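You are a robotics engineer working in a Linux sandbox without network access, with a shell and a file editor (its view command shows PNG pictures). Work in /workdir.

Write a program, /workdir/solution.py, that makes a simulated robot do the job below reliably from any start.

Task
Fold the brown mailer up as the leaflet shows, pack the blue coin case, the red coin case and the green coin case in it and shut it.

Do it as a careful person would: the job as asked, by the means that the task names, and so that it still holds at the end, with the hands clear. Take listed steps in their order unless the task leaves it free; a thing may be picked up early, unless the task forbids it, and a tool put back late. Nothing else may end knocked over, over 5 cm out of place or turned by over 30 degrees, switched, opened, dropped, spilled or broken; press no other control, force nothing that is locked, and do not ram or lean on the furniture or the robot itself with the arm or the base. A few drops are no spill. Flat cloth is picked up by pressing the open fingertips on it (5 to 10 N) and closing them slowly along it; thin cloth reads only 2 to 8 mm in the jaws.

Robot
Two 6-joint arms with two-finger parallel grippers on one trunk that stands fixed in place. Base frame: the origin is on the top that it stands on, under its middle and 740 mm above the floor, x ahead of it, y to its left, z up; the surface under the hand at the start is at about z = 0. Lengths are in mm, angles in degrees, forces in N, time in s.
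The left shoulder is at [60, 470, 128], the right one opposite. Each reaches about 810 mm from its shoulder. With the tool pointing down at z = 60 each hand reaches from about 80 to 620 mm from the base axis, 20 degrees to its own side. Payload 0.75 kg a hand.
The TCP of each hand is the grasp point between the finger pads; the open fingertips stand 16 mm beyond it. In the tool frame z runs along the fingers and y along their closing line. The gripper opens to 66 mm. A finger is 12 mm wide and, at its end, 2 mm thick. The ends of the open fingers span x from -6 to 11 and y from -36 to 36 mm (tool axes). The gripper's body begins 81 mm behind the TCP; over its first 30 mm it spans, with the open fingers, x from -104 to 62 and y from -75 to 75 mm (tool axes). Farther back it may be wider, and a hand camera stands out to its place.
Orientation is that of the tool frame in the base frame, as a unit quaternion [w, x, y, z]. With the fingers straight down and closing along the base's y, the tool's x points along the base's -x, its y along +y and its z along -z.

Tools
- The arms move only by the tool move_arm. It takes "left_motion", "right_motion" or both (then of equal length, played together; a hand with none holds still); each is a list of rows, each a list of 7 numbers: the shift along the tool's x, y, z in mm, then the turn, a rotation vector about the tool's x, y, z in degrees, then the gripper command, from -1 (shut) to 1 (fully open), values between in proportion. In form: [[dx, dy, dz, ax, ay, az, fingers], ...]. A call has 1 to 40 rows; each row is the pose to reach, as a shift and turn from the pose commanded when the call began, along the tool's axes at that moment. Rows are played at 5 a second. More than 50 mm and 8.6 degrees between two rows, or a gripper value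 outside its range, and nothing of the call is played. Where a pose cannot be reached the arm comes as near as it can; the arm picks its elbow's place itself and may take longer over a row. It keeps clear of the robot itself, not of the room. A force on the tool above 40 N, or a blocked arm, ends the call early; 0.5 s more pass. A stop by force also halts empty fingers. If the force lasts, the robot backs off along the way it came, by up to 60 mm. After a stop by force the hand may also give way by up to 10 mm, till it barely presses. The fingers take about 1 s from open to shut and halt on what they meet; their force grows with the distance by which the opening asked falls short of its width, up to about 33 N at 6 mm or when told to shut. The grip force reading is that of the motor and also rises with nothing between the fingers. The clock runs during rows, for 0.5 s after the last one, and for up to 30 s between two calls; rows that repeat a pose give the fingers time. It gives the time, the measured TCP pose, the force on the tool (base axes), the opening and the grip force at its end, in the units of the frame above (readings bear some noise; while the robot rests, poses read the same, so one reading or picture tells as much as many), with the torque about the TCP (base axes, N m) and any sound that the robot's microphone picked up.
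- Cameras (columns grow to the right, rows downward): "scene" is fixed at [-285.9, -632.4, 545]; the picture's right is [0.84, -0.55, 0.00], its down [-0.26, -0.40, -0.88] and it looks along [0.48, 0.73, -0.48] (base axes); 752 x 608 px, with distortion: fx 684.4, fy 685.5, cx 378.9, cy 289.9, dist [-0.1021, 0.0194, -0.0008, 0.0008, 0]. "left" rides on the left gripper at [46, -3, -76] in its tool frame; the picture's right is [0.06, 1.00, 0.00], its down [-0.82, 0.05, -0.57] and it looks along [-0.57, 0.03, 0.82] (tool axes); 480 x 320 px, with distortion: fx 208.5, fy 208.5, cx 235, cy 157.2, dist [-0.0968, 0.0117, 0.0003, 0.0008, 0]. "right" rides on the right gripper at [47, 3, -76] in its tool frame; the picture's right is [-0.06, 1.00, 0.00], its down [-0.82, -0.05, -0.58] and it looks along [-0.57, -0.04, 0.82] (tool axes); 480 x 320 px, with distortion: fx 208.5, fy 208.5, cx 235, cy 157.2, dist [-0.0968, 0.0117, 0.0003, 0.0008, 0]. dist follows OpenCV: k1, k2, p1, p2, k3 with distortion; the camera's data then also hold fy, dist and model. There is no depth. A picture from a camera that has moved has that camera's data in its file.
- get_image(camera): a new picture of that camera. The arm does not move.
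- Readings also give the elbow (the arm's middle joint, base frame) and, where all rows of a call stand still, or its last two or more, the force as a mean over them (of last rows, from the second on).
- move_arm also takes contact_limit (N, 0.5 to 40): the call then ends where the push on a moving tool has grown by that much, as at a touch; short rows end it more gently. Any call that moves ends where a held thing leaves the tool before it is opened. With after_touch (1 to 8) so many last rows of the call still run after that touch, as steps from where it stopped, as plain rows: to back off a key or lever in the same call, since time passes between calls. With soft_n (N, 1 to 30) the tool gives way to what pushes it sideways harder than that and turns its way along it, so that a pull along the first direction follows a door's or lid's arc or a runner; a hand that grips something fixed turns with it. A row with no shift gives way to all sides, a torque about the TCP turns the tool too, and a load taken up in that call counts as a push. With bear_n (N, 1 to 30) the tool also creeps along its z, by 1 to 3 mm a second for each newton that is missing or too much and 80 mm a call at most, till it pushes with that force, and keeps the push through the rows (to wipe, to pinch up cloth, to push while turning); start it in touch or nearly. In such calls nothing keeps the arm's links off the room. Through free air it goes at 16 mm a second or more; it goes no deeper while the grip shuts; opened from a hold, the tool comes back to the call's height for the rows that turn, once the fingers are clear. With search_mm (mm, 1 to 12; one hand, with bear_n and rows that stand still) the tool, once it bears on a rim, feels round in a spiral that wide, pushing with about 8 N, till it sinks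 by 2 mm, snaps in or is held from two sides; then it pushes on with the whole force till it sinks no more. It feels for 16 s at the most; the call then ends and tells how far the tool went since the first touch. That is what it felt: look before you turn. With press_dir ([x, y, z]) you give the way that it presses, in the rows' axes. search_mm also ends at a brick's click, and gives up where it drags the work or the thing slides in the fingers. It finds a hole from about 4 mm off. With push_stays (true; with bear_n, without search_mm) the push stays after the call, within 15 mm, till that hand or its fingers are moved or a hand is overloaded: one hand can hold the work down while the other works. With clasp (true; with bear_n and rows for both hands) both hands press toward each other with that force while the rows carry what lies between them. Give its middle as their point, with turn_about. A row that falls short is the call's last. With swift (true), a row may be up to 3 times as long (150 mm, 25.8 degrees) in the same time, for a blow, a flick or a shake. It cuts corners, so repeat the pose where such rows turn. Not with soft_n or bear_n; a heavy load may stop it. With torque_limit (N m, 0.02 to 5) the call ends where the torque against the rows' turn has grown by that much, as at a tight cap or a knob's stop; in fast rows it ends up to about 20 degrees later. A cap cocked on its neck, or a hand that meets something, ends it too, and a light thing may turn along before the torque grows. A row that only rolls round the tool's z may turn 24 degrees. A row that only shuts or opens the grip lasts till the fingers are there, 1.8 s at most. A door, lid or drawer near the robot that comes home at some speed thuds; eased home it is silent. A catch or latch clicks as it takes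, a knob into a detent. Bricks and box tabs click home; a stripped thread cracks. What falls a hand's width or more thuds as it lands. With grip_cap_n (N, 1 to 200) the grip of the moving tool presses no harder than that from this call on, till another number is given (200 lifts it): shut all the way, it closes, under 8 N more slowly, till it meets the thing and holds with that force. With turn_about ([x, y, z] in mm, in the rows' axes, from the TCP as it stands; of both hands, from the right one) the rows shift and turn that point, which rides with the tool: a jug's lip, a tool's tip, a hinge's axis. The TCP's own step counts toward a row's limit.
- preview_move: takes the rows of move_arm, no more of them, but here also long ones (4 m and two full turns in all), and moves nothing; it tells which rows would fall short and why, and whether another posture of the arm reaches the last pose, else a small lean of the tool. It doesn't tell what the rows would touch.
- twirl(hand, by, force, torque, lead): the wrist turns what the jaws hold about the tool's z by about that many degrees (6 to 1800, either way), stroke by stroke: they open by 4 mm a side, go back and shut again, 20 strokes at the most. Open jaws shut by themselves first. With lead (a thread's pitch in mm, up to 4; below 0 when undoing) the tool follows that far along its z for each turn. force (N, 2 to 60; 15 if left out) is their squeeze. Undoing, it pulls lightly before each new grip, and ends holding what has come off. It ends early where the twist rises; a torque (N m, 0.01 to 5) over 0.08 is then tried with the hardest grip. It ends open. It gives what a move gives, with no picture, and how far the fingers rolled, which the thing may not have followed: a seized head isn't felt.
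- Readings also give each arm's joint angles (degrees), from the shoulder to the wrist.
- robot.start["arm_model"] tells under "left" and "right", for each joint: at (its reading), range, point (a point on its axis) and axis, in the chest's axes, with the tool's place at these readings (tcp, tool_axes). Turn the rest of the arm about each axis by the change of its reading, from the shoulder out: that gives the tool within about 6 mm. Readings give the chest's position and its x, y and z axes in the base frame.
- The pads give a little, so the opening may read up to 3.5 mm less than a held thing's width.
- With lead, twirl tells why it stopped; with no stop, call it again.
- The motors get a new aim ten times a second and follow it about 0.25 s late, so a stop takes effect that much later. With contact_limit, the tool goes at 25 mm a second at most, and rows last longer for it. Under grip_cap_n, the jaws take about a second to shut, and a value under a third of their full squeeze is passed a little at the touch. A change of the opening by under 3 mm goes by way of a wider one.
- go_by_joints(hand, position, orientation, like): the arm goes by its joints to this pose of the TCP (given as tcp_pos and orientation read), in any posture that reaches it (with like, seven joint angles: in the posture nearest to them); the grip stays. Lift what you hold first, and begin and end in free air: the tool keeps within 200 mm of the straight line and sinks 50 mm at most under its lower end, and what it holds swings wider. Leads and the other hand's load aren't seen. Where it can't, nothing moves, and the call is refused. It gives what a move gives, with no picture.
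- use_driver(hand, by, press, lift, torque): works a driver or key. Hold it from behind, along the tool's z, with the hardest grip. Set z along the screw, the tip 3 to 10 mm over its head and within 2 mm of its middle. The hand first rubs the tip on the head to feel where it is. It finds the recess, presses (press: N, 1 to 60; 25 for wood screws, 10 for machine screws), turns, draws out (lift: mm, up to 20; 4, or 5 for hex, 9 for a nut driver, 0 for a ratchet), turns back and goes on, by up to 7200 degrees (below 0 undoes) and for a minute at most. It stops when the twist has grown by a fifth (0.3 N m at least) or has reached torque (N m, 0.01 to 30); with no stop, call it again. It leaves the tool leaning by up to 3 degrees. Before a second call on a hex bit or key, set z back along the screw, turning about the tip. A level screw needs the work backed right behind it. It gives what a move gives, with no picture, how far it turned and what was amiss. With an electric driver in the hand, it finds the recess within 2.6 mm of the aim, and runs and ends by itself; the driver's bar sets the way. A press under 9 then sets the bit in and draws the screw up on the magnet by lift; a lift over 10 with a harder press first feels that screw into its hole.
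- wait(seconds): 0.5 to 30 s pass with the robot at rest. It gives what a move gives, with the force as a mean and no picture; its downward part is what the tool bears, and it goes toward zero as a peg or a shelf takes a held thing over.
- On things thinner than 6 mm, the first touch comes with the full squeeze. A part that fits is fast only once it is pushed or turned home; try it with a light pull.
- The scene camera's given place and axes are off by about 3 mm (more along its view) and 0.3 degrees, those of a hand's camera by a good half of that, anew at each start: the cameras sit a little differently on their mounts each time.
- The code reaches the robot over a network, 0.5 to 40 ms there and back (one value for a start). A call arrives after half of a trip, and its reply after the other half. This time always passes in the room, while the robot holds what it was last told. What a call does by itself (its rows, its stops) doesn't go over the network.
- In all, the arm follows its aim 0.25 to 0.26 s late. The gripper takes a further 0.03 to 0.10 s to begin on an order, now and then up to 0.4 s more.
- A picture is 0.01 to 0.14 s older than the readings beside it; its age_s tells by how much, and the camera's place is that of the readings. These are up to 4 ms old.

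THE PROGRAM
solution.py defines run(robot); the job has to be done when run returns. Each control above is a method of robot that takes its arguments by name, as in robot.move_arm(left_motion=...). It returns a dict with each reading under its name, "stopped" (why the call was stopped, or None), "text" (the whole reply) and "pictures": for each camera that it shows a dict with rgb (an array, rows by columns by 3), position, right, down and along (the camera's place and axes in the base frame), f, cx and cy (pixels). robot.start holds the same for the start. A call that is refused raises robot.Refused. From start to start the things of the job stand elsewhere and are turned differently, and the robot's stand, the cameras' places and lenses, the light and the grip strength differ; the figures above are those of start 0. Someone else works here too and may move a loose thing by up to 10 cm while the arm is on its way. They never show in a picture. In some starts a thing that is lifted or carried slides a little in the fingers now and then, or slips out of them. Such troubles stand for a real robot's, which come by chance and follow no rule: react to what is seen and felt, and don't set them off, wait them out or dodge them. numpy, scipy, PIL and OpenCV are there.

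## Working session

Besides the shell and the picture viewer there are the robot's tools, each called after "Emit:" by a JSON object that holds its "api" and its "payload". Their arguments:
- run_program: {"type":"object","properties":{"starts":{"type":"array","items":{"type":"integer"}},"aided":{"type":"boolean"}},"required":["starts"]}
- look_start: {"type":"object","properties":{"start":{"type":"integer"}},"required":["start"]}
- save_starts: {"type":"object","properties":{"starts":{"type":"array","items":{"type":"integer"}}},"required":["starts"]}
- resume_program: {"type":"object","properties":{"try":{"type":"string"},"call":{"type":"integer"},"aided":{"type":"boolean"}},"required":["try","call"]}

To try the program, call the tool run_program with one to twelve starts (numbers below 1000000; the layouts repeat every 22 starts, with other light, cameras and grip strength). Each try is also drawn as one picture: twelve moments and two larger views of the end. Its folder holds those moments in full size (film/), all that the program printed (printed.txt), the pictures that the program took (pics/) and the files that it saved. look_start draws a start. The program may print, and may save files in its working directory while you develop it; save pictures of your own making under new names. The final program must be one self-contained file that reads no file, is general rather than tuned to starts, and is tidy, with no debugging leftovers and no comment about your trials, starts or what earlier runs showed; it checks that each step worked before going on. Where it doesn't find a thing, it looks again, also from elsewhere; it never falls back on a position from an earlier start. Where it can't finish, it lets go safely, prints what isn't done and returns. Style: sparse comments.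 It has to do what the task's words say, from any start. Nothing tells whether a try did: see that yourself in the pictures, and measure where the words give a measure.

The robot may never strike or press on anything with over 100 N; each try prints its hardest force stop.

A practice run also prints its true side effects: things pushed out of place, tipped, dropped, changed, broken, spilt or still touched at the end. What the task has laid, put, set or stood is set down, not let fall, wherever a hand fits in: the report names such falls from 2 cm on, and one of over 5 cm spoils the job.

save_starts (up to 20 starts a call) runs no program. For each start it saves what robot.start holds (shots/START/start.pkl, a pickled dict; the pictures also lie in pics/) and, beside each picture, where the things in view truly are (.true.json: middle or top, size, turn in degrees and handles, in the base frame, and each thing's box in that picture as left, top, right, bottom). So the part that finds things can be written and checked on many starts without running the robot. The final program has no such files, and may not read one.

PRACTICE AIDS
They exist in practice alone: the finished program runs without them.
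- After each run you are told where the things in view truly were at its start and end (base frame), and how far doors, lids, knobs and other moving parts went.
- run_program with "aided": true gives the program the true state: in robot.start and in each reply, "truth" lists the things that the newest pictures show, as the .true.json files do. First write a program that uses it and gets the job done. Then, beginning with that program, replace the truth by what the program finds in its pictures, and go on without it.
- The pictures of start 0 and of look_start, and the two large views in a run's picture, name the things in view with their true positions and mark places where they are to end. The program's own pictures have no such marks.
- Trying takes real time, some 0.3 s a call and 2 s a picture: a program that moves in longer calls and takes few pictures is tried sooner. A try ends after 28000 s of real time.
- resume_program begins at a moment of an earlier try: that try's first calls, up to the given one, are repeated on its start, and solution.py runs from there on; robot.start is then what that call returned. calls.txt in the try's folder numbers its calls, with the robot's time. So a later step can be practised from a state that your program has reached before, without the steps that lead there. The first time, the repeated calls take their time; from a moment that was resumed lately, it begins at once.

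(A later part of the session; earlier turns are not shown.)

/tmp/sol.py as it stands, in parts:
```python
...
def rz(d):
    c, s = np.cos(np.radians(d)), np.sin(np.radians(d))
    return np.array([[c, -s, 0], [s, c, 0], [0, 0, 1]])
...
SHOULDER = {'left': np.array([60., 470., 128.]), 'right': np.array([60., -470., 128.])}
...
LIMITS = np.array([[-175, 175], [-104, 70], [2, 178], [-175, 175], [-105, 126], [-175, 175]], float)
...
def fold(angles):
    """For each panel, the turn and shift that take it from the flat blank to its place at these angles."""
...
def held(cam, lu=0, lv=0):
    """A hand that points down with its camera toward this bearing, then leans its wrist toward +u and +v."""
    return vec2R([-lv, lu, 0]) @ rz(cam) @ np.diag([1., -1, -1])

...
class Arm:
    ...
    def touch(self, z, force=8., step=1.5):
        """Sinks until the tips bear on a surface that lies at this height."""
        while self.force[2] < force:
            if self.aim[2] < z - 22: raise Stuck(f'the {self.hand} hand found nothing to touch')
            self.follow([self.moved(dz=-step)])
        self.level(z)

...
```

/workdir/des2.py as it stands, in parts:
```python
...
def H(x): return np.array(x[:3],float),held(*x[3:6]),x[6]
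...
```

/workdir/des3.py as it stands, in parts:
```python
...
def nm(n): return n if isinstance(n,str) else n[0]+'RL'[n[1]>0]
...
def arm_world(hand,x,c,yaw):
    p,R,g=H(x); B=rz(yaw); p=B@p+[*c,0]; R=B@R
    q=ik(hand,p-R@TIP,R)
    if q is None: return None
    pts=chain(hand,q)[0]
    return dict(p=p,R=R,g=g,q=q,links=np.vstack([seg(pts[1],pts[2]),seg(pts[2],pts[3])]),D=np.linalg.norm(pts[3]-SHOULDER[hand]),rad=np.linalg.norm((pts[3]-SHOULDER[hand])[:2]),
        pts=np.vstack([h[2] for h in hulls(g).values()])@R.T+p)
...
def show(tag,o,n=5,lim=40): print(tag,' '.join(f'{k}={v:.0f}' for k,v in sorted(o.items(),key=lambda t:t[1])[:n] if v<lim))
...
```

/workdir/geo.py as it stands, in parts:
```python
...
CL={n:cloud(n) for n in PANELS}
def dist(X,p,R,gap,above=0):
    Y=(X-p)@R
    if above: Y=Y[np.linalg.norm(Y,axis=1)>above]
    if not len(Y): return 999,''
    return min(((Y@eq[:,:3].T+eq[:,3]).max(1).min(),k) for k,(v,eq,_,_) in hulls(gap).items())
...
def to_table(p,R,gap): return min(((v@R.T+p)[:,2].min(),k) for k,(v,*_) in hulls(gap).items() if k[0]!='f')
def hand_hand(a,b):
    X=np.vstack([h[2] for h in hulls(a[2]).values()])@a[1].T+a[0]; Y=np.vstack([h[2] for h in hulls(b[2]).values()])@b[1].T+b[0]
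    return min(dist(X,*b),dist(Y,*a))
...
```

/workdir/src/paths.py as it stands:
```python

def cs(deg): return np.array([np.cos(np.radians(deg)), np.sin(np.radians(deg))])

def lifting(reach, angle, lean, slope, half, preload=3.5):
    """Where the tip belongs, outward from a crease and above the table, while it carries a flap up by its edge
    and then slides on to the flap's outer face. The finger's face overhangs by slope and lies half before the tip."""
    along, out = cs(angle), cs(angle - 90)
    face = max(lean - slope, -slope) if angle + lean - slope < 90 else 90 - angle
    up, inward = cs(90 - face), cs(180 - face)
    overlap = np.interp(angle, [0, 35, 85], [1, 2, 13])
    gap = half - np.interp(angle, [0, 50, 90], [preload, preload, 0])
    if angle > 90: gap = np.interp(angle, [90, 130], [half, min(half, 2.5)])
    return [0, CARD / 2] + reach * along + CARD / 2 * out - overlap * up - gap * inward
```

View /workdir/runs/036_start7/film.png

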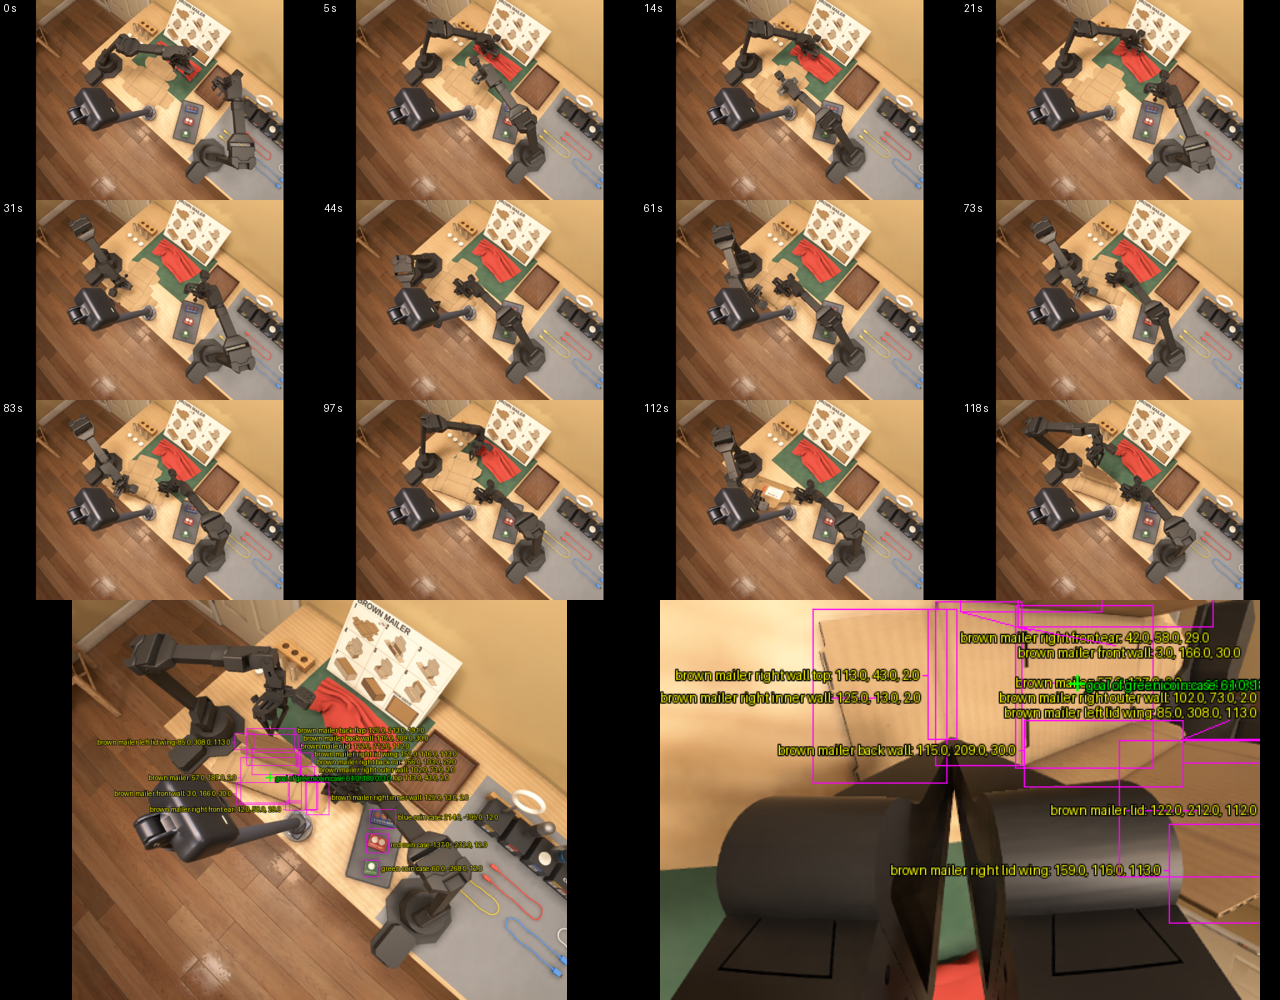

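View /workdir/start0/pics/000_scene.png

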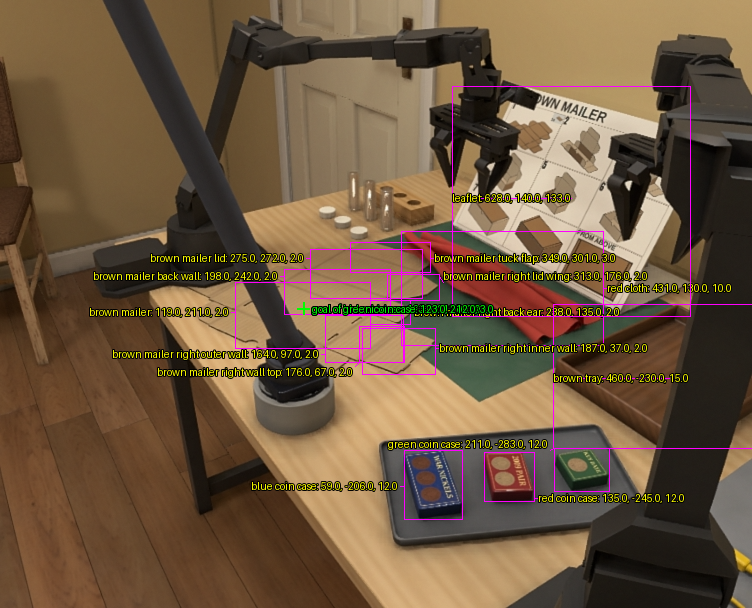

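```bash
cd /workdir && cat > d4.py <<'E'
from des3 import *
import sys
def cs(d): return np.array([np.cos(np.radians(d)),np.sin(np.radians(d))])
def local(A,hands,touch={}):
    F=fold(A); o={}
    for h,x in hands.items():
        p,R,g=H(x); k=h[0].upper(); o[k+':table']=to_table(p,R,g)[0]
        for n,(Q,t) in F.items():
            X=CL[n]@Q.T+t
            if X[:,2].max()<4 or (h=='hold' and n=='front'): continue
            d,part=dist(X,p,R,g,above=touch.get(n,0) if h=='work' else 0)
            if h=='work' and n in touch and part.startswith('f'): d+=14
            if part.startswith('f'): d+=6
            if d<60: o[f'{k}:{nm(n)}/{part}']=d-1.5
    if len(hands)==2:
        d,k=hand_hand(H(hands['work']),H(hands['hold'])); o['hands/'+k]=d
    return o
def opt(make,x0,sig,it=150,cap=30,lo=None,hi=None,seed=0):
    rng=np.random.default_rng(seed); x0=np.array(x0,float); sig=np.array(sig,float)
    def sc(x):
        v=np.array([min(v,cap) for fr in make(x) for v in local(*fr).values()])
        return -np.log(np.exp(-v[v<cap]/5).sum()+1e-9)*5-.6*(((x-x0)/(sig+1e-9))**2).mean()
    x=x0; b=sc(x)
    for i in range(it):
        y=x+sig*rng.normal(size=len(x))*(rng.random(len(x))<.45)*(1-.75*i/it)
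        if lo is not None: y=np.clip(y,lo,hi)
        s=sc(y)
        if s>b: x,b=y,s
    print('best',x.round(),round(b,1))
    for fr in make(x): show('  '+str({nm(k):round(v) for k,v in fr[0].items() if k not in('front','back','lid')}),local(*fr))
    return x
BASE={'front':86,'back':82,'lid':6}
HOLD=[-57,-45,30,90,0,-25,0]
def ear_tip(name,e,r,z,off,A):
    sg=-1 if name=='front ear' else 1
    R,t=fold({**A,(name,1):e})[name,1]
    return R@[sg*(55.5+z-1.5),89.8+r,-off]+t
def ear(name,cam):
    def make(x):
        out=[]
        for e in (-8,45,90,130,162):
            A={**BASE,(name,1):e}
            if name=='back ear': A['front ear',1]=92
            lu,lv=[np.interp(e,[0,90,162],x[i:i+3]) for i in (0,3)]
            out.append((A,{'work':[*ear_tip(name,e,38,30,5+8*(e<0),A),cam+np.interp(e,[0,162],x[6:8]),lu,lv,0],'hold':HOLD},{(name,1):30}))
        return out
    return make
if __name__=='__main__':
    for cam in (0,180,90,-90):
        print('cam',cam)
        if sys.argv[1]=='f': opt(ear('front ear',cam),[-10,-10,0,25,25,25,0,0],[8]*6+[12,12],100)
        else: opt(ear('back ear',cam),[10,-20,-33,40,35,25,0,0],[8]*6+[12,12],100)
E
time (python3 d4.py f > /tmp/f.txt & python3 d4.py b > /tmp/b.txt; wait); cat /tmp/f.txt /tmp/b.txt
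```

```text
cam 0
best [ -7.  -5.   7.  26.  25.  19. -16.  -4.] 2.0
  {'front earL': -8} H:front earR/f-1=12 W:front/f-1=28 W:front earL/f1=31
  {'front earL': 45} H:front earR/f-1=12 W:front/f-1=32 W:front earL/f1=36
  {'front earL': 90} H:front earR/f-1=12 W:front/f1=24 W:front earL/f1=27 W:wingL/cam=28 W:lid/cam=35
  {'front earL': 130} H:front earR/f-1=12 W:wingL/cam=23 W:front/f-1=24 W:front earL/f-1=24 W:lid/cam=27
  {'front earL': 162} W:front/f-1=12 H:front earR/f-1=12 W:front earL/f-1=21 W:wingL/cam=27 W:lid/cam=30
cam 180
best [ -5. -24.   3.  21.  21.  32.  -7.  76.] -2.5
  {'front earL': -8} H:front earR/f-1=12 W:front earL/f-1=25 W:front/f1=31 W:wingL/big=38
  {'front earL': 45} H:front earR/f-1=12 W:front/f-1=27 W:wingL/big=28 W:front earL/f-1=32
  {'front earL': 90} H:front earR/f-1=12 W:front/f-1=24 W:front earL/f-1=25 W:wingL/rail=34 W:lid/rail=38
  {'front earL': 130} H:front earR/f-1=12 W:front/f1=13 W:wingL/rail=14 W:front earL/f1=20 W:lid/rail=26
  {'front earL': 162} W:front/f1=11 H:front earR/f-1=12 W:wingL/rail=15 W:front earL/f1=20 W:lid/rail=25
cam 90
best [ -6. -14.   3.  27.  27.  24.  -1.  -4.] 1.5
  {'front earL': -8} H:front earR/f-1=12 W:front earL/f1=27 W:front/f-1=35
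  {'front earL': 45} H:front earR/f-1=12 W:front/f1=30 W:front earL/f-1=34 W:wingL/rail=37
  {'front earL': 90} H:front earR/f-1=12 W:front/f-1=23 W:front earL/f-1=23 W:wingL/rail=28 W:lid/rail=32
  {'front earL': 130} H:front earR/f-1=12 W:wingL/rail=18 W:front/f-1=21 W:lid/rail=21 W:front earL/f-1=23
  {'front earL': 162} W:front/f-1=10 H:front earR/f-1=12 W:front earL/f-1=20 W:wingL/rail=22 W:lid/rail=25
cam -90
best [ -5. -18.   2.  26.  23.  13.   6.  -4.] 1.6
  {'front earL': -8} H:front earR/f-1=12 W:front earL/f-1=31 W:front/f-1=32
  {'front earL': 45} H:front earR/f-1=12 W:front/f-1=29 W:front earL/f-1=35 W:wingL/rail=37
  {'front earL': 90} H:front earR/f-1=12 W:front/f1=20 W:front earL/f1=24 W:wingL/rail=32 W:lid/rail=35
  {'front earL': 130} H:front earR/f-1=12 W:front/f1=20 W:wingL/rail=20 W:front earL/f1=22 W:lid/rail=23
  {'front earL': 162} H:front earR/f-1=12 W:front/f1=12 W:front earL/f1=21 W:wingL/rail=21 W:lid/rail=24
cam 0
best [ 11. -22. -40.  52.  38.  13. -13. -15.] -0.1
  {'back earL': -8, 'front earL': 92} H:front earR/f-1=12 W:wingL/rail=22 W:table=23 W:back/f-1=33
  {'back earL': 45, 'front earL': 92} H:front earR/f-1=12 W:wingL/g1=21 W:back/f-1=29 W:back earL/f-1=37 W:table=38
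  {'back earL': 90, 'front earL': 92} H:front earR/f-1=12 W:front earL/f1=18 W:wingL/cam=19 W:table=27 W:back/f-1=31
  {'back earL': 130, 'front earL': 92} W:front earL/f-1=11 H:front earR/f-1=12 W:wingL/cam=19 W:back/f1=25 W:lid/cam=28
  {'back earL': 162, 'front earL': 92} H:front earR/f-1=12 W:front/rail=13 W:front earL/f-1=15 W:back/f-1=16 W:wingL/cam=20
cam 180
best [  5. -24. -38.  51.  47.  19. -17.  38.] -2.3
  {'back earL': -8, 'front earL': 92} H:front earR/f-1=12 W:wingL/rail=18 W:table=25 W:back/f1=33 W:back earL/f1=38
  {'back earL': 45, 'front earL': 92} H:front earR/f-1=12 W:wingL/rail=21 W:back/f1=30 W:table=34 W:back earL/f1=38
  {'back earL': 90, 'front earL': 92} H:front earR/f-1=12 W:front earL/f-1=25 W:wingL/rail=27 W:table=30 W:back/f-1=36
  {'back earL': 130, 'front earL': 92} W:front earL/f1=10 H:front earR/f-1=12 W:wingL/big=19 W:front/cam=19 W:lid/rail=21
  {'back earL': 162, 'front earL': 92} W:front/cam=7 H:front earR/f-1=12 W:lid/rail=14 W:front earL/f1=14 W:tuck/rail=15
cam 90
best [ 14. -30. -34.  49.  39.  26.   5. -11.] -2.5
  {'back earL': -8, 'front earL': 92} H:front earR/f-1=12 W:wingL/f-1=31 W:back/f-1=33 W:table=34 W:back earL/f-1=34
  {'back earL': 45, 'front earL': 92} H:front earR/f-1=12 W:wingL/f1=21 W:tuck/big=29 W:back/f-1=29 W:back earL/f-1=40
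  {'back earL': 90, 'front earL': 92} H:front earR/f-1=12 W:front earL/f-1=18 W:wingL/rail=24 W:back/f-1=32 W:lid/rail=39
  {'back earL': 130, 'front earL': 92} W:front earL/f-1=12 H:front earR/f-1=12 W:wingL/rail=15 W:lid/rail=25 W:back/f-1=26
  {'back earL': 162, 'front earL': 92} W:wingL/rail=6 W:front/rail=7 W:front earL/rail=8 H:front earR/f-1=12 W:lid/rail=12
cam -90
best [ 18. -26. -38.  36.  38.  -1.  -0.  -2.] -1.7
  {'back earL': -8, 'front earL': 92} H:front earR/f-1=12 W:wingL/cam=16 W:table=26 W:back/f-1=31 W:back earL/f1=33
  {'back earL': 45, 'front earL': 92} W:wingL/g-1=11 H:front earR/f-1=12 W:back/f1=27 W:lid/cam=31 W:back earL/f1=38
  {'back earL': 90, 'front earL': 92} H:front earR/f-1=12 W:wingL/rail=17 W:table=19 W:front earL/f1=20 W:back/f1=32
  {'back earL': 130, 'front earL': 92} H:front earR/f-1=12 W:front earL/f1=13 W:wingL/rail=17 W:lid/rail=22 W:front/rail=24
  {'back earL': 162, 'front earL': 92} W:front/rail=11 W:front earL/g1=12 H:front earR/f-1=12 W:wingL/rail=16 W:lid/rail=17
real	0m10.729s
user	0m20.470s
sys	0m0.171s
```

```bash
cd /workdir && python3 - <<'E'
import json,glob,numpy as np
for n in range(20):
    seen={}
    for f in glob.glob(f'shots/{n}/**/*.true.json',recursive=True):
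        d=json.load(open(f)); d=d if isinstance(d,list) else d.get('things',d)
        for t in d: seen[t['name']]=t
    if n==0: print([k for k in seen]); print({k:v for k,v in seen.items() if 'blue' in k or 'tray' in k})
    print(n,' | '.join(f"{k[:9]} {np.round(t.get('centre',t.get('top'))[:2]).astype(int).tolist()} {t.get('yaw')}" for k,t in sorted(seen.items()) if ('coin' in k or 'tray' in k or k=='brown mailer') and 'goal' not in k))
E
python3 - <<'E'
import pickle
log=pickle.load(open('/workdir/runs/036_start7/log.pkl','rb'))
for t in log[0][2]['truth']:
    if 'mailer' in t['name']: print({k:v for k,v in t.items() if k not in('box',)})
E
```

```text
['brown mailer', 'blue coin case', 'brown mailer inside', 'red coin case', 'green coin case', 'red cloth', 'brown mailer right lid wing', 'brown mailer right back ear', 'brown tray', 'brown mailer right inner wall', 'brown mailer right wall top', 'brown mailer right outer wall', 'brown mailer lid', 'brown mailer tuck flap', 'brown mailer back wall', 'leaflet']
{'blue coin case': {'name': 'blue coin case', 'centre': [59.0, -206.0, 12.0], 'size': [84.0, 46.0, 16.0], 'yaw': -114.0, 'tilt': 0, 'foot_top_z': [4.0, 20.0]}, 'brown tray': {'name': 'brown tray', 'centre': [460.0, -230.0, 15.0], 'size': [205.0, 270.0, 30.0], 'yaw': -90.0, 'tilt': 0, 'foot_top_z': [0.0, 30.0], 'box': [-20, 16, 106, 198]}}
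0 blue coin [59, -206] -114.0 | brown mai [119, 211] -69.0 | brown tra [460, -230] -90.0 | green coi [211, -283] -111.0 | red coin  [135, -245] -122.0
1 blue coin [169, -271] 46.0 | brown mai [56, 194] -108.0 | brown tra [460, -180] -90.0 | green coi [54, -146] 49.0 | red coin  [111, -208] 38.0
2 blue coin [60, -152] -82.0 | brown mai [107, 254] -64.0 | brown tra [460, -130] -90.0 | green coi [230, -137] -79.0 | grey good [145, -145] -85.0 | red coin  [145, -145] -90.0
3 blue coin [20, -146] -98.0 | brown mai [122, 155] -79.0 | brown tra [460, -230] -90.0 | green coi [187, -178] -95.0 | red coin  [104, -162] -106.0
4 blue coin [146, -70] -160.0 | brown mai [29, 206] -79.0 | brown tra [460, -130] -90.0 | green coi [197, -232] -157.0 | grey good [171, -151] -163.0 | red coin  [171, -151] -168.0
5 blue coin [68, -147] -85.0 | brown mai [126, 250] -86.0 | brown tra [460, -180] -90.0 | green coi [238, -141] -82.0 | grey good [153, -144] -88.0 | red coin  [153, -144] -93.0
6 blue coin [63, -183] -89.0 | brown mai [57, 178] -75.0 | brown tra [460, -230] -90.0 | green coi [233, -189] -86.0 | grey good [148, -186] -92.0 | red coin  [148, -186] -97.0
7 blue coin [214, -195] 118.0 | brown mai [127, 150] -85.0 | brown tra [460, -230] -90.0 | green coi [60, -268] 121.0 | grey good [137, -232] 115.0 | red coin  [137, -232] 110.0
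8 blue coin [147, -106] -176.0 | brown mai [64, 169] -109.0 | brown tra [460, -180] -90.0 | green coi [149, -276] -173.0 | grey good [148, -191] -179.0 | red coin  [148, -191] 176.0
9 blue coin [59, -151] -88.0 | brown mai [106, 166] -75.0 | brown tra [460, -230] -90.0 | green coi [229, -154] -85.0 | grey good [144, -153] -91.0 | red coin  [144, -153] -96.0
10 blue coin [221, -246] 7.0 | brown mai [60, 206] -62.0 | brown tra [460, -230] -90.0 | green coi [209, -76] 10.0 | grey good [215, -161] 4.0 | red coin  [215, -161] -1.0
11 blue coin [196, -172] 132.0 | brown mai [106, 201] -98.0 | brown tra [460, -230] -90.0 | green coi [63, -278] 135.0 | grey good [129, -225] 129.0 | red coin  [129, -225] 124.0
12 blue coin [56, -153] -89.0 | brown mai [90, 258] -64.0 | green coi [226, -160] -86.0
13 blue coin [211, -319] 55.0 | brown mai [93, 196] -73.0 | brown tra [460, -230] -90.0 | green coi [78, -213] 58.0 | red coin  [144, -266] 47.0
14 blue coin [213, -137] 98.0 | brown mai [58, 242] -54.0 | green coi [44, -151] 101.0 | red coin  [128, -144] 90.0
15 blue coin [59, -228] -98.0 | brown mai [59, 179] -101.0 | brown tra [460, -230] -90.0 | green coi [226, -259] -95.0 | grey good [142, -244] -101.0 | red coin  [142, -244] -106.0
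16 blue coin [196, -314] 24.0 | brown mai [129, 183] -99.0 | brown tra [460, -230] -90.0 | green coi [135, -155] 27.0 | grey good [166, -235] 21.0 | red coin  [166, -235] 16.0
17 blue coin [247, -248] 97.0 | brown mai [136, 144] -104.0 | green coi [78, -258] 100.0 | red coin  [162, -253] 89.0
18 blue coin [149, -64] -153.0 | brown mai [63, 230] -103.0 | brown tra [460, -130] -90.0 | green coi [218, -219] -150.0 | grey good [183, -141] -156.0 | red coin  [183, -141] -161.0
19 blue coin [205, -269] 69.0 | brown mai [86, 197] -86.0 | brown tra [460, -230] -90.0 | green coi [50, -200] 72.0 | red coin  [127, -235] 61.0
{'name': 'brown mailer', 'centre': [127.0, 150.0, 2.0], 'size': [186.0, 111.0, 3.0], 'yaw': -85.0, 'tilt': 0, 'foot_top_z': [0.0, 3.0]}
{'name': 'brown mailer inside', 'top': [131.0, 151.0, 3.0], 'size': [142.0, 84.0], 'yaw': -85.0}
{'name': 'brown mailer right lid wing', 'centre': [305.0, 63.0, 2.0], 'handles': [[318.0, 45.0, 2.0]], 'moves': 'turns', 'axis': [-1.0, -0.09, -0.01], 'pivot': [300.0, 84.0, 2.0], 'now': -0.0, 'shut_open': [90.0, 0.0]}
{'name': 'brown mailer right back ear', 'centre': [221.0, 44.0, 2.0], 'handles': [[219.0, 25.0, 2.0]], 'moves': 'turns', 'axis': [-1.0, -0.09, 0.0], 'pivot': [221.0, 69.0, 2.0], 'now': -0.0, 'shut_open': [90.0, 0.0]}
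{'name': 'brown mailer right wall top', 'centre': [142.0, -4.0, 2.0], 'moves': 'turns', 'axis': [-1.0, -0.09, 0.0], 'pivot': [142.0, 0.0, 2.0], 'now': -0.0, 'shut_open': [90.0, 0.0]}
{'name': 'brown mailer right outer wall', 'centre': [139.0, 28.0, 2.0], 'moves': 'turns', 'axis': [-1.0, -0.09, 0.0], 'pivot': [136.0, 57.0, 2.0], 'now': 0.0, 'shut_open': [90.0, 0.0]}
{'name': 'brown mailer right inner wall', 'centre': [145.0, -35.0, 2.0], 'handles': [[147.0, -56.0, 2.0]], 'moves': 'turns', 'axis': [-1.0, -0.09, 0.0], 'pivot': [142.0, -7.0, 2.0], 'now': -0.0, 'shut_open': [90.0, 0.0]}
{'name': 'brown mailer lid', 'centre': [294.0, 166.0, 2.0], 'moves': 'turns', 'axis': [0.09, -1.0, 0.0], 'pivot': [240.0, 161.0, 2.0], 'now': 0.4, 'shut_open': [90.0, 0.0]}
{'name': 'brown mailer back wall', 'centre': [212.0, 158.0, 2.0], 'moves': 'turns', 'axis': [0.09, -1.0, 0.0], 'pivot': [183.0, 156.0, 2.0], 'now': 0.2, 'shut_open': [90.0, 0.0]}
{'name': 'brown mailer tuck flap', 'centre': [373.0, 173.0, 3.0], 'handles': [[391.0, 175.0, 3.0]], 'moves': 'turns', 'axis': [0.09, -1.0, 0.0], 'pivot': [348.0, 171.0, 3.0], 'now': 0.1, 'shut_open': [90.0, 0.0]}
```

```bash
cd /workdir && cat > d5.py <<'E'
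from d4 import *
import json,glob
TR=[];CS=[]
for n in range(20):
    seen={}
    for f in glob.glob(f'shots/{n}/**/*.true.json',recursive=True):
        d=json.load(open(f)); d=d if isinstance(d,list) else d.get('things',d)
        for t in d: seen[t['name']]=t
    r=seen['red coin case']; B=rz(r['yaw']+5)[:2,:2]
    TR+=[B@[a,b]+r['centre'][:2] for a in np.linspace(-75,75,9) for b in (-135,135)]+[B@[a,b]+r['centre'][:2] for a in (-75,75) for b in np.linspace(-135,135,15)]
TR=np.array(TR); TR=TR[TR[:,1]>-120]
def by_finger(x,sv):
    y=held(*x[3:6])[:,1]; return [*(x[:3]-y*np.sign(y[1]*sv)*x[6]/2),*x[3:]]
def flapA(T,A): 
    a=min(T,90); b=(T-a)/2
    return {**A,('outer',1):a,('top',1):b,('inner',1):b}
def roll(T,u0,lu,lv,gap,finger,A,r=38,cam=0):
    A=flapA(T,A); R,t=fold(A)['inner',1]; p=R@[u0,158.2+r,0]+t
    return A,by_finger(np.array([*p,cam,lu,lv,gap],float),finger)
def frames(u0=-12,lu=-15,hold=HOLD,cam=0):
    out=[]; A=dict(BASE)
    for e in (-8,45,90,130,162):
        A={**BASE,('back ear',1):e}; l=[np.interp(e,[0,90,162],x) for x in ([11,-22,-38],[50,38,15],[-10,-10,-10])]
        out.append((A,[*ear_tip('back ear',e,38,30,5+8*(e<0),A),l[2],l[0],l[1],0],{('back ear',1):30}))
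    for e in (-8,45,90,130,162):
        A={**BASE,('back ear',1):92,('front ear',1):e}; l=[np.interp(e,[0,90,162],x) for x in ([-10,-8,4],[30,30,30],[-10,-10,-5])]
        out.append((A,[*ear_tip('front ear',e,38,30,5+8*(e<0),A),l[2],l[0],l[1],0],{('front ear',1):30}))
    A={**BASE,('back ear',1):92,('front ear',1):92}; tc={('inner',1):60,('outer',1):60,('top',1):60}
    out.append((A,by_finger(np.array([u0,222,6,cam,lu,45,60.]),1),tc))
    for T,lv,gap,f in ((10,45,60,1),(45,36,50,1),(90,30,30,1),(130,30,28,1),(168,32,28,1),(168,0,0,-1),(180,0,52,-1),(225,0,40,-1),(270,0,10,-1)):
        out.append((*roll(T,u0,lu,lv,gap,f,A,cam=cam),tc))
    return [(A,{'work':x,'hold':hold},t) for A,x,t in out]
def mir(x,s): return [x[0],s*x[1],x[2],s*x[3],x[4],s*x[5],x[6]]
def mirA(A,s): return {(k if isinstance(k,str) else (k[0],k[1]*s)):v for k,v in A.items()}
def world(hand,x,c,yaw):
    o={}; w=arm_world(hand,x,c,yaw); k=hand[0].upper()
    if w is None: return {k+':reach':-50},None
    o[k+':reach']=(604-w['D']); o[k+':near']=(w['rad']-135)*.6
    o[k+':lim']=min((w['q']-LIMITS[:,0]).min(),(LIMITS[:,1]-w['q']).min())*2
    P=w['pts']; r=np.hypot(P[:,0],P[:,1])
    o[k+':pole']=min((r-np.where(P[:,2]<70,52,23)).min(),np.hypot(*w['links'][:,:2].T).min()-23-32)
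    for hh,S in SHOULDER.items():
        r=np.hypot(*(P[:,:2]-S[:2]).T); o[k+':base'+hh[0]]=np.where(P[:,2]<200,r-np.where(P[:,2]<40,100,65),99).min()
    T=np.array([[415,y,z] for y in (363,394,425,456) for z in (20,50,70,84)]); o[k+':tubes']=dist(T,w['p'],w['R'],w['g'])[0]-14
    o[k+':tray']=dist(np.c_[TR,np.full(len(TR),12)],w['p'],w['R'],w['g'])[0]+8 if w['p'][1]<120 else 99
    return o,w
def card(A,c,yaw):
    o={}; X=np.vstack([(CL[n]@Q.T+t)[::3] for n,(Q,t) in fold(A).items()])@rz(yaw).T+[*c,0]
    up=X[X[:,2]>20]; lo=X[X[:,2]<20]
    o['card/base']=np.hypot(*(up[:,:2]-[60,470]).T).min()-105; o['card/pole']=np.hypot(*up[:,:2].T).min()-50
    o['card/tray']=np.linalg.norm(lo[lo[:,1]<np.sort(lo[:,1])[60]][:,None,:2]-TR,axis=2).min()+5-60*(lo[:,1].min()<-15)
    o['card/cloth']=385-lo[:,0].max(); o['card/caps']=np.hypot(*(lo[:,:2]-[350,375]).T).min()-25
    o['card/edge']=(rz(yaw)@np.array([[-55,-55,55,55],[-93,93,93,-93],[0]*4]))[0].min()+c[0]+66+25
    return o
def station(worker,s,fr,c,yaw):
    holder='left' if worker=='right' else 'right'; o={}
    def add(d,i):
        for k,v in d.items():
            if v<o.get(k,(99,))[0]: o[k]=(v,i)
    oh,wh=world(holder,mir(fr[0][1]['hold'],s),c,yaw); add(oh,-1)
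    for i in (0,11,12,13): add(card({**mirA(fr[i][0],s)},c,yaw),i)
    add(card({**BASE,('outer',1):7,('outer',-1):7},c,yaw),-2) if s==FIRST else 0
    if wh is None or min(v for v,_ in o.values())<0: return o
    for i,(A,h,_) in enumerate(fr):
        ow,w=world(worker,mir(h['work'],s),c,yaw); add(ow,i)
        if w is None: return o
        add({'links':min(dist(w['links'],wh['p'],wh['R'],wh['g'])[0]-32,dist(wh['links'],w['p'],w['R'],w['g'])[0]-32,np.linalg.norm(w['links'][:,None]-wh['links'],axis=2).min()-64)},i)
        o[f'q{i}']=(99,w['q'])
    return o
FIRST=-1
if __name__=='__main__':
    fr=frames()
    if sys.argv[1]=='loc':
        for f in fr: show(str({nm(k):round(v) for k,v in f[0].items() if k not in('front','back','lid')})[-60:],local(*f))
    else:
        worker,s=sys.argv[1],int(sys.argv[2]); res=[]
        for x in range(40,261,30):
            for y in range(90,271,30):
                for yaw in range(*map(int,sys.argv[3:6])):
                    o=station(worker,s,fr,(x,y),yaw); v=np.array([min(t[0],45) for t in o.values()]); res.append((-8*np.log(np.exp(-v[v<45]/8).sum()+1e-3),x,y,yaw,o))
        for sc,x,y,yaw,o in sorted(res,key=lambda t:-t[0])[:8]: print(round(sc),x,y,yaw,' '.join(f'{k}={v[0]:.0f}@{v[1]}' for k,v in sorted(o.items(),key=lambda t:t[1][0])[:5] if v[0]<60))
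E
python3 d5.py loc; time (python3 d5.py right -1 -15 91 15 > /tmp/a.txt & python3 d5.py left 1 -60 121 15 > /tmp/b.txt; wait;  python3 d5.py left -1 15 151 15 > /tmp/c.txt); tail /tmp/a.txt /tmp/b.txt /tmp/c.txt
```

```text
==> /tmp/a.txt <==

==> /tmp/b.txt <==

==> /tmp/c.txt <==Traceback (most recent call last):
  File "/workdir/d5.py", line 9, in <module>
    r=seen['red coin case']; B=rz(r['yaw']+5)[:2,:2]
      ~~~~^^^^^^^^^^^^^^^^^
KeyError: 'red coin case'
Traceback (most recent call last):
  File "/workdir/d5.py", line 9, in <module>
    r=seen['red coin case']; B=rz(r['yaw']+5)[:2,:2]
      ~~~~^^^^^^^^^^^^^^^^^
KeyError: 'red coin case'
Traceback (most recent call last):
  File "/workdir/d5.py", line 9, in <module>
    r=seen['red coin case']; B=rz(r['yaw']+5)[:2,:2]
      ~~~~^^^^^^^^^^^^^^^^^
KeyError: 'red coin case'
Traceback (most recent call last):
  File "/workdir/d5.py", line 9, in <module>
    r=seen['red coin case']; B=rz(r['yaw']+5)[:2,:2]
      ~~~~^^^^^^^^^^^^^^^^^
KeyError: 'red coin case'

real	0m0.922s
user	0m1.509s
sys	0m0.085s
```

```bash
cd /workdir && sed -i "s/    r=seen\['red coin case'\];/    if 'red coin case' not in seen: continue\n    r=seen['red coin case'];/" d5.py && python3 d5.py loc; time (python3 d5.py right -1 -15 91 15 > /tmp/a.txt & python3 d5.py left 1 -60 121 15 > /tmp/b.txt; wait;  python3 d5.py left -1 15 151 15 > /tmp/c.txt); tail /tmp/a.txt /tmp/b.txt /tmp/c.txt
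```

```text
{'back earL': -8} H:front earR/f-1=12 W:wingL/rail=19 W:table=28 W:back/f-1=33
{'back earL': 45} H:front earR/f-1=12 W:wingL/g1=18 W:back/f-1=28 W:lid/rail=33 W:back earL/f-1=36
{'back earL': 90} H:front earR/f-1=12 W:wingL/cam=18 W:table=30 W:back/f-1=31 W:lid/cam=34
{'back earL': 130} H:front earR/f-1=12 W:wingL/cam=18 W:front earL/rail=19 W:back/f1=24 W:lid/cam=27
{'back earL': 162} H:front earR/f-1=12 W:front earL/big=13 W:back/f1=15 W:front/big=17 W:wingL/cam=19
{'back earL': 92, 'front earL': -8} H:front earR/f-1=12 W:front/f-1=29 W:front earL/f1=31
{'back earL': 92, 'front earL': 45} H:front earR/f-1=12 W:front/f-1=30 W:front earL/f1=38
{'back earL': 92, 'front earL': 90} H:front earR/f-1=12 W:front/f1=22 W:back earL/f-1=26 W:front earL/f1=29 W:wingL/cam=32
{'back earL': 92, 'front earL': 130} H:front earR/f-1=12 W:front/f-1=21 W:front earL/f1=22 W:wingL/cam=27 W:back earL/f-1=27
{'back earL': 92, 'front earL': 162} W:front/f-1=8 H:front earR/f-1=12 W:front earL/f1=18 W:wingL/cam=35 W:lid/cam=39
{'back earL': 92, 'front earL': 92} H:front earR/f-1=12 W:table=21
 92, 'front earL': 92, 'outerL': 10, 'topL': 0, 'innerL': 0} H:front earR/f-1=12 W:table=32
 92, 'front earL': 92, 'outerL': 45, 'topL': 0, 'innerL': 0} H:front earR/f-1=12
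 92, 'front earL': 92, 'outerL': 90, 'topL': 0, 'innerL': 0} H:front earR/f-1=12 W:tuck/cam=39
2, 'front earL': 92, 'outerL': 90, 'topL': 20, 'innerL': 20} H:front earR/f-1=12 W:tuck/cam=37 W:wingL/cam=37
2, 'front earL': 92, 'outerL': 90, 'topL': 39, 'innerL': 39} H:front earR/f-1=12 W:wingL/cam=32 W:front earL/f-1=33 W:lid/cam=35 W:front/f-1=38
2, 'front earL': 92, 'outerL': 90, 'topL': 39, 'innerL': 39} hands/rail=11 H:front earR/f-1=12 W:wingL/cam=35 W:lid/cam=35 W:tuck/cam=40
2, 'front earL': 92, 'outerL': 90, 'topL': 45, 'innerL': 45} H:front earR/f-1=12 W:front earL/f-1=18 W:back earL/f-1=28 hands/rail=31 W:lid/cam=35
2, 'front earL': 92, 'outerL': 90, 'topL': 68, 'innerL': 68} H:front earR/f-1=12 W:front earL/f-1=14 W:back earL/f-1=19 W:front/g-1=19 hands/cam=25
2, 'front earL': 92, 'outerL': 90, 'topL': 90, 'innerL': 90} W:front earL/f1=8 W:front/g-1=11 H:front earR/f-1=12 W:back earL/f-1=17 hands/cam=33
==> /tmp/a.txt <==
-4 70 270 60 card/base=-4@0 card/edge=53@0 L:near=55@-1
-4 40 120 90 L:pole=-2@-1 card/pole=11@0 card/edge=38@0 card/tray=56@0
-4 160 270 75 card/base=-3@0 card/cloth=10@0 L:near=54@-1
-4 220 240 30 L:basel=-1@-1 L:near=6@-1 card/cloth=17@0 card/base=38@0 L:lim=39@-1
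-5 100 150 90 L:pole=-5@-1 card/pole=41@0
-5 130 150 90 L:pole=-5@-1 card/pole=41@0 card/cloth=42@0
-5 70 150 90 L:pole=-5@-1 card/pole=41@0
-6 130 120 75 L:pole=-5@-1 card/tray=35@0 card/cloth=40@0 card/pole=40@0

==> /tmp/b.txt <==
8 40 180 60 L:lim=15@0 R:pole=21@-1 card/edge=23@0 L:pole=24@16 card/tray=25@0
8 70 180 60 L:pole=12@16 L:lim=19@0 L:basel=32@0 L:near=34@0 card/tray=35@0
6 100 180 60 L:basel=12@0 L:near=16@0 L:pole=21@16 L:lim=24@0 card/tray=48@0
6 100 180 75 L:pole=9@4 R:reach=15@-1 R:lim=28@-1 L:lim=43@0
3 130 180 75 R:reach=6@-1 L:pole=19@14 R:lim=20@-1 card/cloth=40@0 L:near=45@0
2 70 180 75 L:pole=3@4 R:reach=22@-1 R:lim=34@-1 L:lim=38@0 card/edge=57@0
-1 40 210 60 L:lim=-1@0 card/edge=23@0 R:reach=30@-1 L:basel=37@0 R:lim=39@-1
-2 40 180 75 L:pole=-1@16 card/edge=27@0 R:reach=28@-1 L:lim=33@0 R:lim=38@-1

==> /tmp/c.txt <==
0 40 180 105 R:pole=1@-1 R:reach=20@-1 card/edge=27@0 R:lim=32@-1 L:pole=52@16
-2 40 150 90 R:pole=4@-1 L:pole=7@16 R:reach=11@-1 R:lim=25@-1 card/edge=38@0
-4 40 120 90 R:pole=-2@-1 card/pole=11@0 card/edge=38@0 R:reach=40@-1 R:lim=45@-1
-4 160 270 150 R:reach=-1@-1 R:lim=8@-1 card/base=14@0 card/caps=36@0
-4 190 210 135 card/caps=-3@0 card/cloth=12@0 R:pole=45@-1 R:reach=49@-1 R:lim=49@-1
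-5 190 240 150 card/caps=-5@0 R:reach=24@-1 R:lim=34@-1 card/cloth=47@0 card/tray=52@0
-5 70 120 75 R:pole=-2@-1 R:reach=9@-1 card/tray=19@11 R:lim=23@-1 card/pole=25@0
-7 100 210 150 R:pole=-6@-1 card/base=9@11 card/pole=49@0 R:lim=56@-1 card/tray=57@0
real	0m7.143s
user	0m10.181s
sys	0m0.128s
```

```bash
cd /workdir && cat > d6.py <<'E'
from d5 import *
UP={('back ear',1):92,('front ear',1):92}
DONE={('back ear',-1):90,('front ear',-1):90,('outer',-1):90,('top',-1):90,('inner',-1):90}
def ph_ear(name,A0):
    def make(x):
        out=[]
        for e in (-8,45,90,130,162):
            A={**A0,(name,1):e}; l=[np.interp(e,[0,90,162],x[i:i+3]) for i in (0,3)]
            out.append((A,[*ear_tip(name,e,38,30,5+8*(e<0),A),np.interp(e,[0,162],x[6:8]),l[0],l[1],0],{(name,1):30}))
        return out
    return make
def ph_roll(A0):
    def make(x):
        u0,lu0,lu1,cam0=x; A={**A0,**UP}; tc={('inner',1):60,('outer',1):60,('top',1):60,('front ear',1):50,('back ear',1):50}
        out=[(A,by_finger(np.array([u0,222,6,cam0,lu0,45,60.]),1),tc)]
        for T,lv,gap,f in ((45,36,50,1),(90,30,30,1),(168,32,28,1),(168,8,0,-1),(180,0,52,-1),(225,0,40,-1),(270,0,10,-1)):
            out.append((*roll(T,u0,np.interp(T,[0,168],[lu0,lu1]),lv,gap,f,A,cam=CAM+np.interp(T,[0,90],[cam0-CAM,0])),tc))
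        return out
    return make
def full(worker,s,fr,hold,c,yaw):
    holder='left' if worker=='right' else 'right'; o={}
    def add(d,i):
        for k,v in d.items():
            if k.startswith('H:front ear'): continue
            if v<o.get(k,(99,))[0]: o[k]=(v,i)
    oh,wh=world(holder,mir(hold,s),c,yaw); add(oh,-1)
    for i,(A,x,t) in enumerate(fr):
        if i<3: add(card(mirA(A,s),c,yaw),i)
        add(local(A,{'work':x,'hold':hold},t),i)
        ow,w=world(worker,mir(x,s),c,yaw); add({k+('%d'%i if v==-50 else ''):v for k,v in ow.items()},i)
        if w and wh: add({'links':min(dist(w['links'],wh['p'],wh['R'],wh['g'])[0]-32,dist(wh['links'],w['p'],w['R'],w['g'])[0]-32,np.linalg.norm(w['links'][:,None]-wh['links'],axis=2).min()-64)},i)
    return o
def go(worker,s,make,st,x0,sig,hold=(45,25),it=300,seed=0):
    rng=np.random.default_rng(seed); x0=np.r_[st,hold,x0].astype(float); sig=np.r_[25,20,12,6,5,sig]; pen=np.r_[0,0,0,1,1,np.ones(len(sig)-5)]
    def ev(x): return full(worker,s,make(x[5:]),[-57,-x[3],30,90,0,-x[4],0],x[:2],x[2])
    def sc(x):
        v=np.array([t[0] for t in ev(x).values()]); return -np.log(np.exp(-np.maximum(v[v<40],-60)/6).sum()+1e-3)*6-.25*(pen*((x-x0)/sig)**2).sum()
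    x=x0; b=sc(x)
    for i in range(it):
        y=x+sig*rng.normal(size=len(x))*(rng.random(len(x))<.35)*(1.2-i/it); y[3]=min(y[3],62)
        q=sc(y)
        if q>b: x,b=y,q
    print(worker,s,'score',round(b,1),'station',x[:3].round(),'hold',x[3:5].round(),x[5:].round(),'\n     ',' '.join(f'{k}={v[0]:.0f}@{v[1]}' for k,v in sorted(ev(x).items(),key=lambda t:t[1][0])[:8] if v[0]<40),flush=True)
    return x
CAM=0
if __name__=='__main__':
    if sys.argv[1]=='R':
        A0=BASE
        for st in ((135,218,38),(90,215,15),(160,170,60)):
            go('right',-1,ph_roll(A0),st,[0,-10,-25,0],[8,8,8,12])
        go('right',-1,ph_ear('back ear',A0),(135,218,38),[11,-22,-38,50,38,15,-10,-10],[8]*6+[15,15])
        go('right',-1,ph_ear('front ear',{**A0,('back ear',1):92}),(135,218,38),[-10,-8,0,35,35,35,-10,-10],[8]*6+[15,15])
    else:
        A0={**BASE,**DONE}
        for st in ((200,135,-30),(120,130,25),(100,180,60)):
            go('left',1,ph_roll(A0),st,[-10,-10,-15,0],[8,8,8,12])
        for st in ((200,135,-30),(120,130,25)):
            go('left',1,ph_ear('back ear',A0),st,[11,-22,-38,50,38,15,-10,-10],[8]*6+[15,15])
E
time (python3 d6.py R > /tmp/a.txt & python3 d6.py L > /tmp/b.txt; wait); cat /tmp/a.txt /tmp/b.txt
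```

```text
right -1 score 2.1 station [ 93. 207.  54.] hold [49. 27.] [ -4. -20. -23.   1.] 
      R:lim=9@2 W:front/f-1=15@7 R:tray=15@0 W:table=18@0 W:front/g-1=19@6 W:outerL/f-1=21@7 W:innerL/f1=23@7 W:front earL/f1=23@7
right -1 score 1.9 station [ 70. 209.  45.] hold [46. 28.] [  0. -10. -21.  12.] 
      R:lim=10@0 R:pole=11@3 W:outerL/g-1=18@6 R:reach=19@5 W:front/f-1=20@7 card/base=21@0 W:front earL/f1=23@7 W:innerL/f1=23@7
right -1 score 4.1 station [158. 134.  60.] hold [48. 29.] [ -4. -23. -22.   9.] 
      R:lim=15@2 W:front/f-1=15@7 W:table=17@0 W:front/g-1=19@6 card/cloth=22@0 W:outerL/f-1=22@7 W:front earL/f1=23@7 W:innerL/f1=23@7
right -1 score 2.9 station [158. 205.  33.] hold [44. 23.] [  0. -21. -34.  53.  44.  18. -16.  -0.] 
      W:wingL/cam=16@4 W:front earL/big=16@4 W:back/f-1=16@4 W:lid/cam=17@4 W:table=19@0 W:wingL/rail=20@0 W:front earL/rail=20@3 W:front/big=21@4
right -1 score 6.0 station [103. 169.  59.] hold [43. 27.] [-10.  -9.   9.  38.  33.  38.  -8. -19.] 
      W:front/f1=10@4 W:front earL/f1=19@4 W:wingL/cam=20@4 R:lim=22@4 W:back earL/f-1=23@3 R:tray=28@0 W:front/f-1=29@1 W:back/cam=31@4
left 1 score 1.9 station [191. 163. -32.] hold [43. 16.] [-13. -11.  -7.   1.] 
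      hands/cam=13@6 H:outerR/g-1=16@0 hands/rail=16@5 H:innerR/f-1=17@0 H:topR/f-1=17@0 W:front/g-1=18@7 R:pole=20@-1 R:reach=21@-1
left 1 score 3.3 station [137. 157.  44.] hold [41. 18.] [-22. -11.  -4.   5.] 
      hands/cam=14@6 H:outerR/g-1=16@0 hands/rail=17@5 H:topR/f-1=17@0 H:innerR/f-1=17@0 W:front/f-1=19@7 W:table=24@0 W:wingL/cam=30@7
left 1 score 3.5 station [130. 155.  50.] hold [42. 18.] [-12.  -7.  -5.   2.] 
      hands/cam=15@6 H:outerR/g-1=15@0 H:topR/f-1=16@0 H:innerR/f-1=16@0 hands/rail=18@5 W:front/g-1=20@7 W:lid/cam=22@7 W:wingL/cam=22@7
left 1 score -0.4 station [217. 118. -21.] hold [42. 18.] [  8. -23. -35.  53.  41.  18.  -7.  -2.] 
      L:tubes=12@0 W:front earL/big=14@4 H:outerR/g-1=15@0 W:wingL/cam=16@4 H:topR/f1=16@0 H:innerR/f-1=16@0 W:back/f-1=16@4 card/tray=17@0
left 1 score 0.5 station [ 56. 150.  68.] hold [42. 18.] [ 11. -27. -31.  51.  38.  20.  -4.  -2.] 
      W:wingL/cam=12@4 W:lid/cam=14@4 H:outerR/g-1=16@0 W:back/f-1=16@4 H:innerR/f1=17@0 H:topR/f-1=17@0 W:front earL/big=17@4 W:wingL/rail=18@1
real	1m7.301s
user	2m7.148s
sys	0m0.976s
```

```bash
cd /workdir && cat > d7.py <<'E'
from d6 import *
def go3(worker,s,phases,st,hold,it=500,seed=0):
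    rng=np.random.default_rng(seed); G0=np.r_[st,hold].astype(float); gs=np.array([20,16,9,5,4]); X0=[np.array(p[1],float) for p in phases]
    def ev(g,i,x): return full(worker,s,phases[i][0](x),[-57,-g[3],30,90,0,-g[4],0],g[:2],g[2])
    def cost(g,i,x):
        v=np.array([t[0] for t in ev(g,i,x).values()]); return np.exp(-np.maximum(v[v<40],-60)/6).sum()+.008*(((x-X0[i])/phases[i][2])**2).sum()
    g=G0; X=list(X0); C=[cost(g,i,x) for i,x in enumerate(X)]
    for k in range(it):
        f=1.2-k/it; i=k%(len(X)+1)
        if i==len(X):
            h=g+gs*rng.normal(size=5)*(rng.random(5)<.5)*f; h[3]=min(h[3],60); D=[cost(h,j,x) for j,x in enumerate(X)]
            if sum(D)<sum(C): g,C=h,D
        else:
            y=X[i]+np.array(phases[i][2])*rng.normal(size=len(X[i]))*(rng.random(len(X[i]))<.35)*f; d=cost(g,i,y)
            if d<C[i]: X[i],C[i]=y,d
    print(worker,'station',g.round(),np.round(C,2))
    for i,x in enumerate(X): print('  ',x.round(),' '.join(f'{k}={v[0]:.0f}@{v[1]}' for k,v in sorted(ev(g,i,x).items(),key=lambda t:t[1][0])[:8] if v[0]<30),flush=True)
def P(A0,rl): return [(ph_ear('back ear',A0),[8,-22,-35,52,42,18,-10,-3],[8]*6+[15,15]),(ph_ear('front ear',{**A0,('back ear',1):92}),[-10,-9,6,36,33,35,-8,-10],[8]*6+[15,15]),(ph_roll(A0),rl,[8,8,8,12])]
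if __name__=='__main__':
    if sys.argv[1]=='R':
        for st in ((150,170,48),(110,200,40)): go3('right',-1,P(BASE,[-4,-20,-22,5]),st,(47,27))
    else:
        for st in ((80,150,60),(205,135,-25)): go3('left',1,P({**BASE,**DONE},[-12,-8,-7,2]),st,(42,18))
E
time (python3 d7.py R > /tmp/a.txt & python3 d7.py L > /tmp/b.txt; wait); cat /tmp/a.txt /tmp/b.txt
```

```text
right station [162. 183.  39.  57.  30.] [0.5 0.4 0.6]
   [ -1. -24. -36.  55.  24.   3. -15.  -1.] W:table=14@0 W:back/f-1=16@4 W:wingL/cam=17@1 W:lid/cam=19@4 card/tray=20@0 R:lim=21@0 W:wingL/rail=23@0 R:reach=24@0
   [  3. -11.  14.  42.  38.  50. -16. -21.] W:front/f1=12@4 W:wingL/cam=20@4 card/tray=20@0 W:front earL/f1=21@4 W:back earL/f-1=22@3 W:back/cam=27@4 R:lim=28@4 R:tray=29@0
   [ -4. -16. -18. -13.] R:lim=8@1 W:table=14@0 W:front/f-1=19@7 card/tray=20@0 R:tray=22@0 W:front/g-1=23@6 W:front earL/f1=23@7 W:innerL/f-1=27@7
right station [149. 194.  38.  56.  29.] [0.4 0.4 0.4]
   [ -2. -22. -36.  52.  41.   9. -15.   3.] W:back/f-1=16@4 W:wingL/rail=18@0 W:wingL/cam=18@2 W:lid/cam=19@4 W:front earL/rail=20@3 W:table=20@0 W:front/rail=22@4 R:lim=25@0
   [ -5.  -6.  14.  44.  47.  54.  -7. -14.] W:front/f-1=12@4 R:lim=20@4 W:front earL/f1=22@4 W:wingL/cam=22@4 W:table=23@4 W:back earL/f-1=24@3 W:front/f1=26@2 card/tray=27@0
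   [ -4.  -5. -22.  38.] W:front/f-1=16@7 W:front/g-1=20@6 R:tray=21@0 W:outerL/f-1=22@7 W:front earL/f1=23@7 W:innerL/f1=24@7 W:topL/f-1=24@7 W:table=24@0
left station [ 82. 178.  60.  42.  17.] [0.7 0.4 0.5]
   [  2. -22. -35.  52.  42.  15.  -4.  -0.] hands/cam=15@4 W:back/f-1=16@4 W:wingL/cam=16@4 W:front earL/big=17@4 H:outerR/g-1=17@0 H:topR/f1=18@0 H:innerR/f-1=18@0 W:lid/cam=18@4
   [ -5.  -8.  10.  34.  33.  32.  -8. -10.] W:front/f-1=13@4 H:outerR/g-1=17@0 H:topR/f1=18@0 H:innerR/f-1=18@0 W:wingL/cam=21@4 W:front earL/f1=21@4 W:front/f1=23@2 W:back earL/f-1=26@2
   [-12.  -7.  -5.   8.] hands/cam=12@6 hands/rail=15@5 H:outerR/g-1=17@0 H:topR/f1=18@0 H:innerR/f-1=18@0 W:front/g-1=20@7 W:lid/cam=23@7 W:wingL/cam=23@7
left station [209. 144. -27.  23.  22.] [1.1 0.4 1. ]
   [  8. -18. -35.  52.  42.  18. -12.  -2.] L:tubes=5@0 R:pole=12@-1 hands/cam=14@4 W:front earL/big=15@4 W:wingL/cam=15@2 W:back/f-1=16@4 W:lid/cam=19@4 W:wingL/rail=19@1
   [ 2. -6. 12. 30. 36. 40. -8. -8.] R:pole=12@-1 W:front/f-1=13@4 W:wingL/cam=19@4 W:front earL/f1=22@4 W:front/f1=25@2 W:lid/cam=26@4 W:back earL/f-1=26@2 H:topR/f1=27@0
   [ -8. -17. -15.  12.] hands/cam=5@6 W:outerL/g-1=11@7 R:pole=12@-1 W:front/g-1=14@7 L:lim=16@2 W:table=22@0 W:front earL/f1=23@7 H:topR/f1=27@0
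real	1m0.389s
user	1m51.819s
sys	0m1.845s
```

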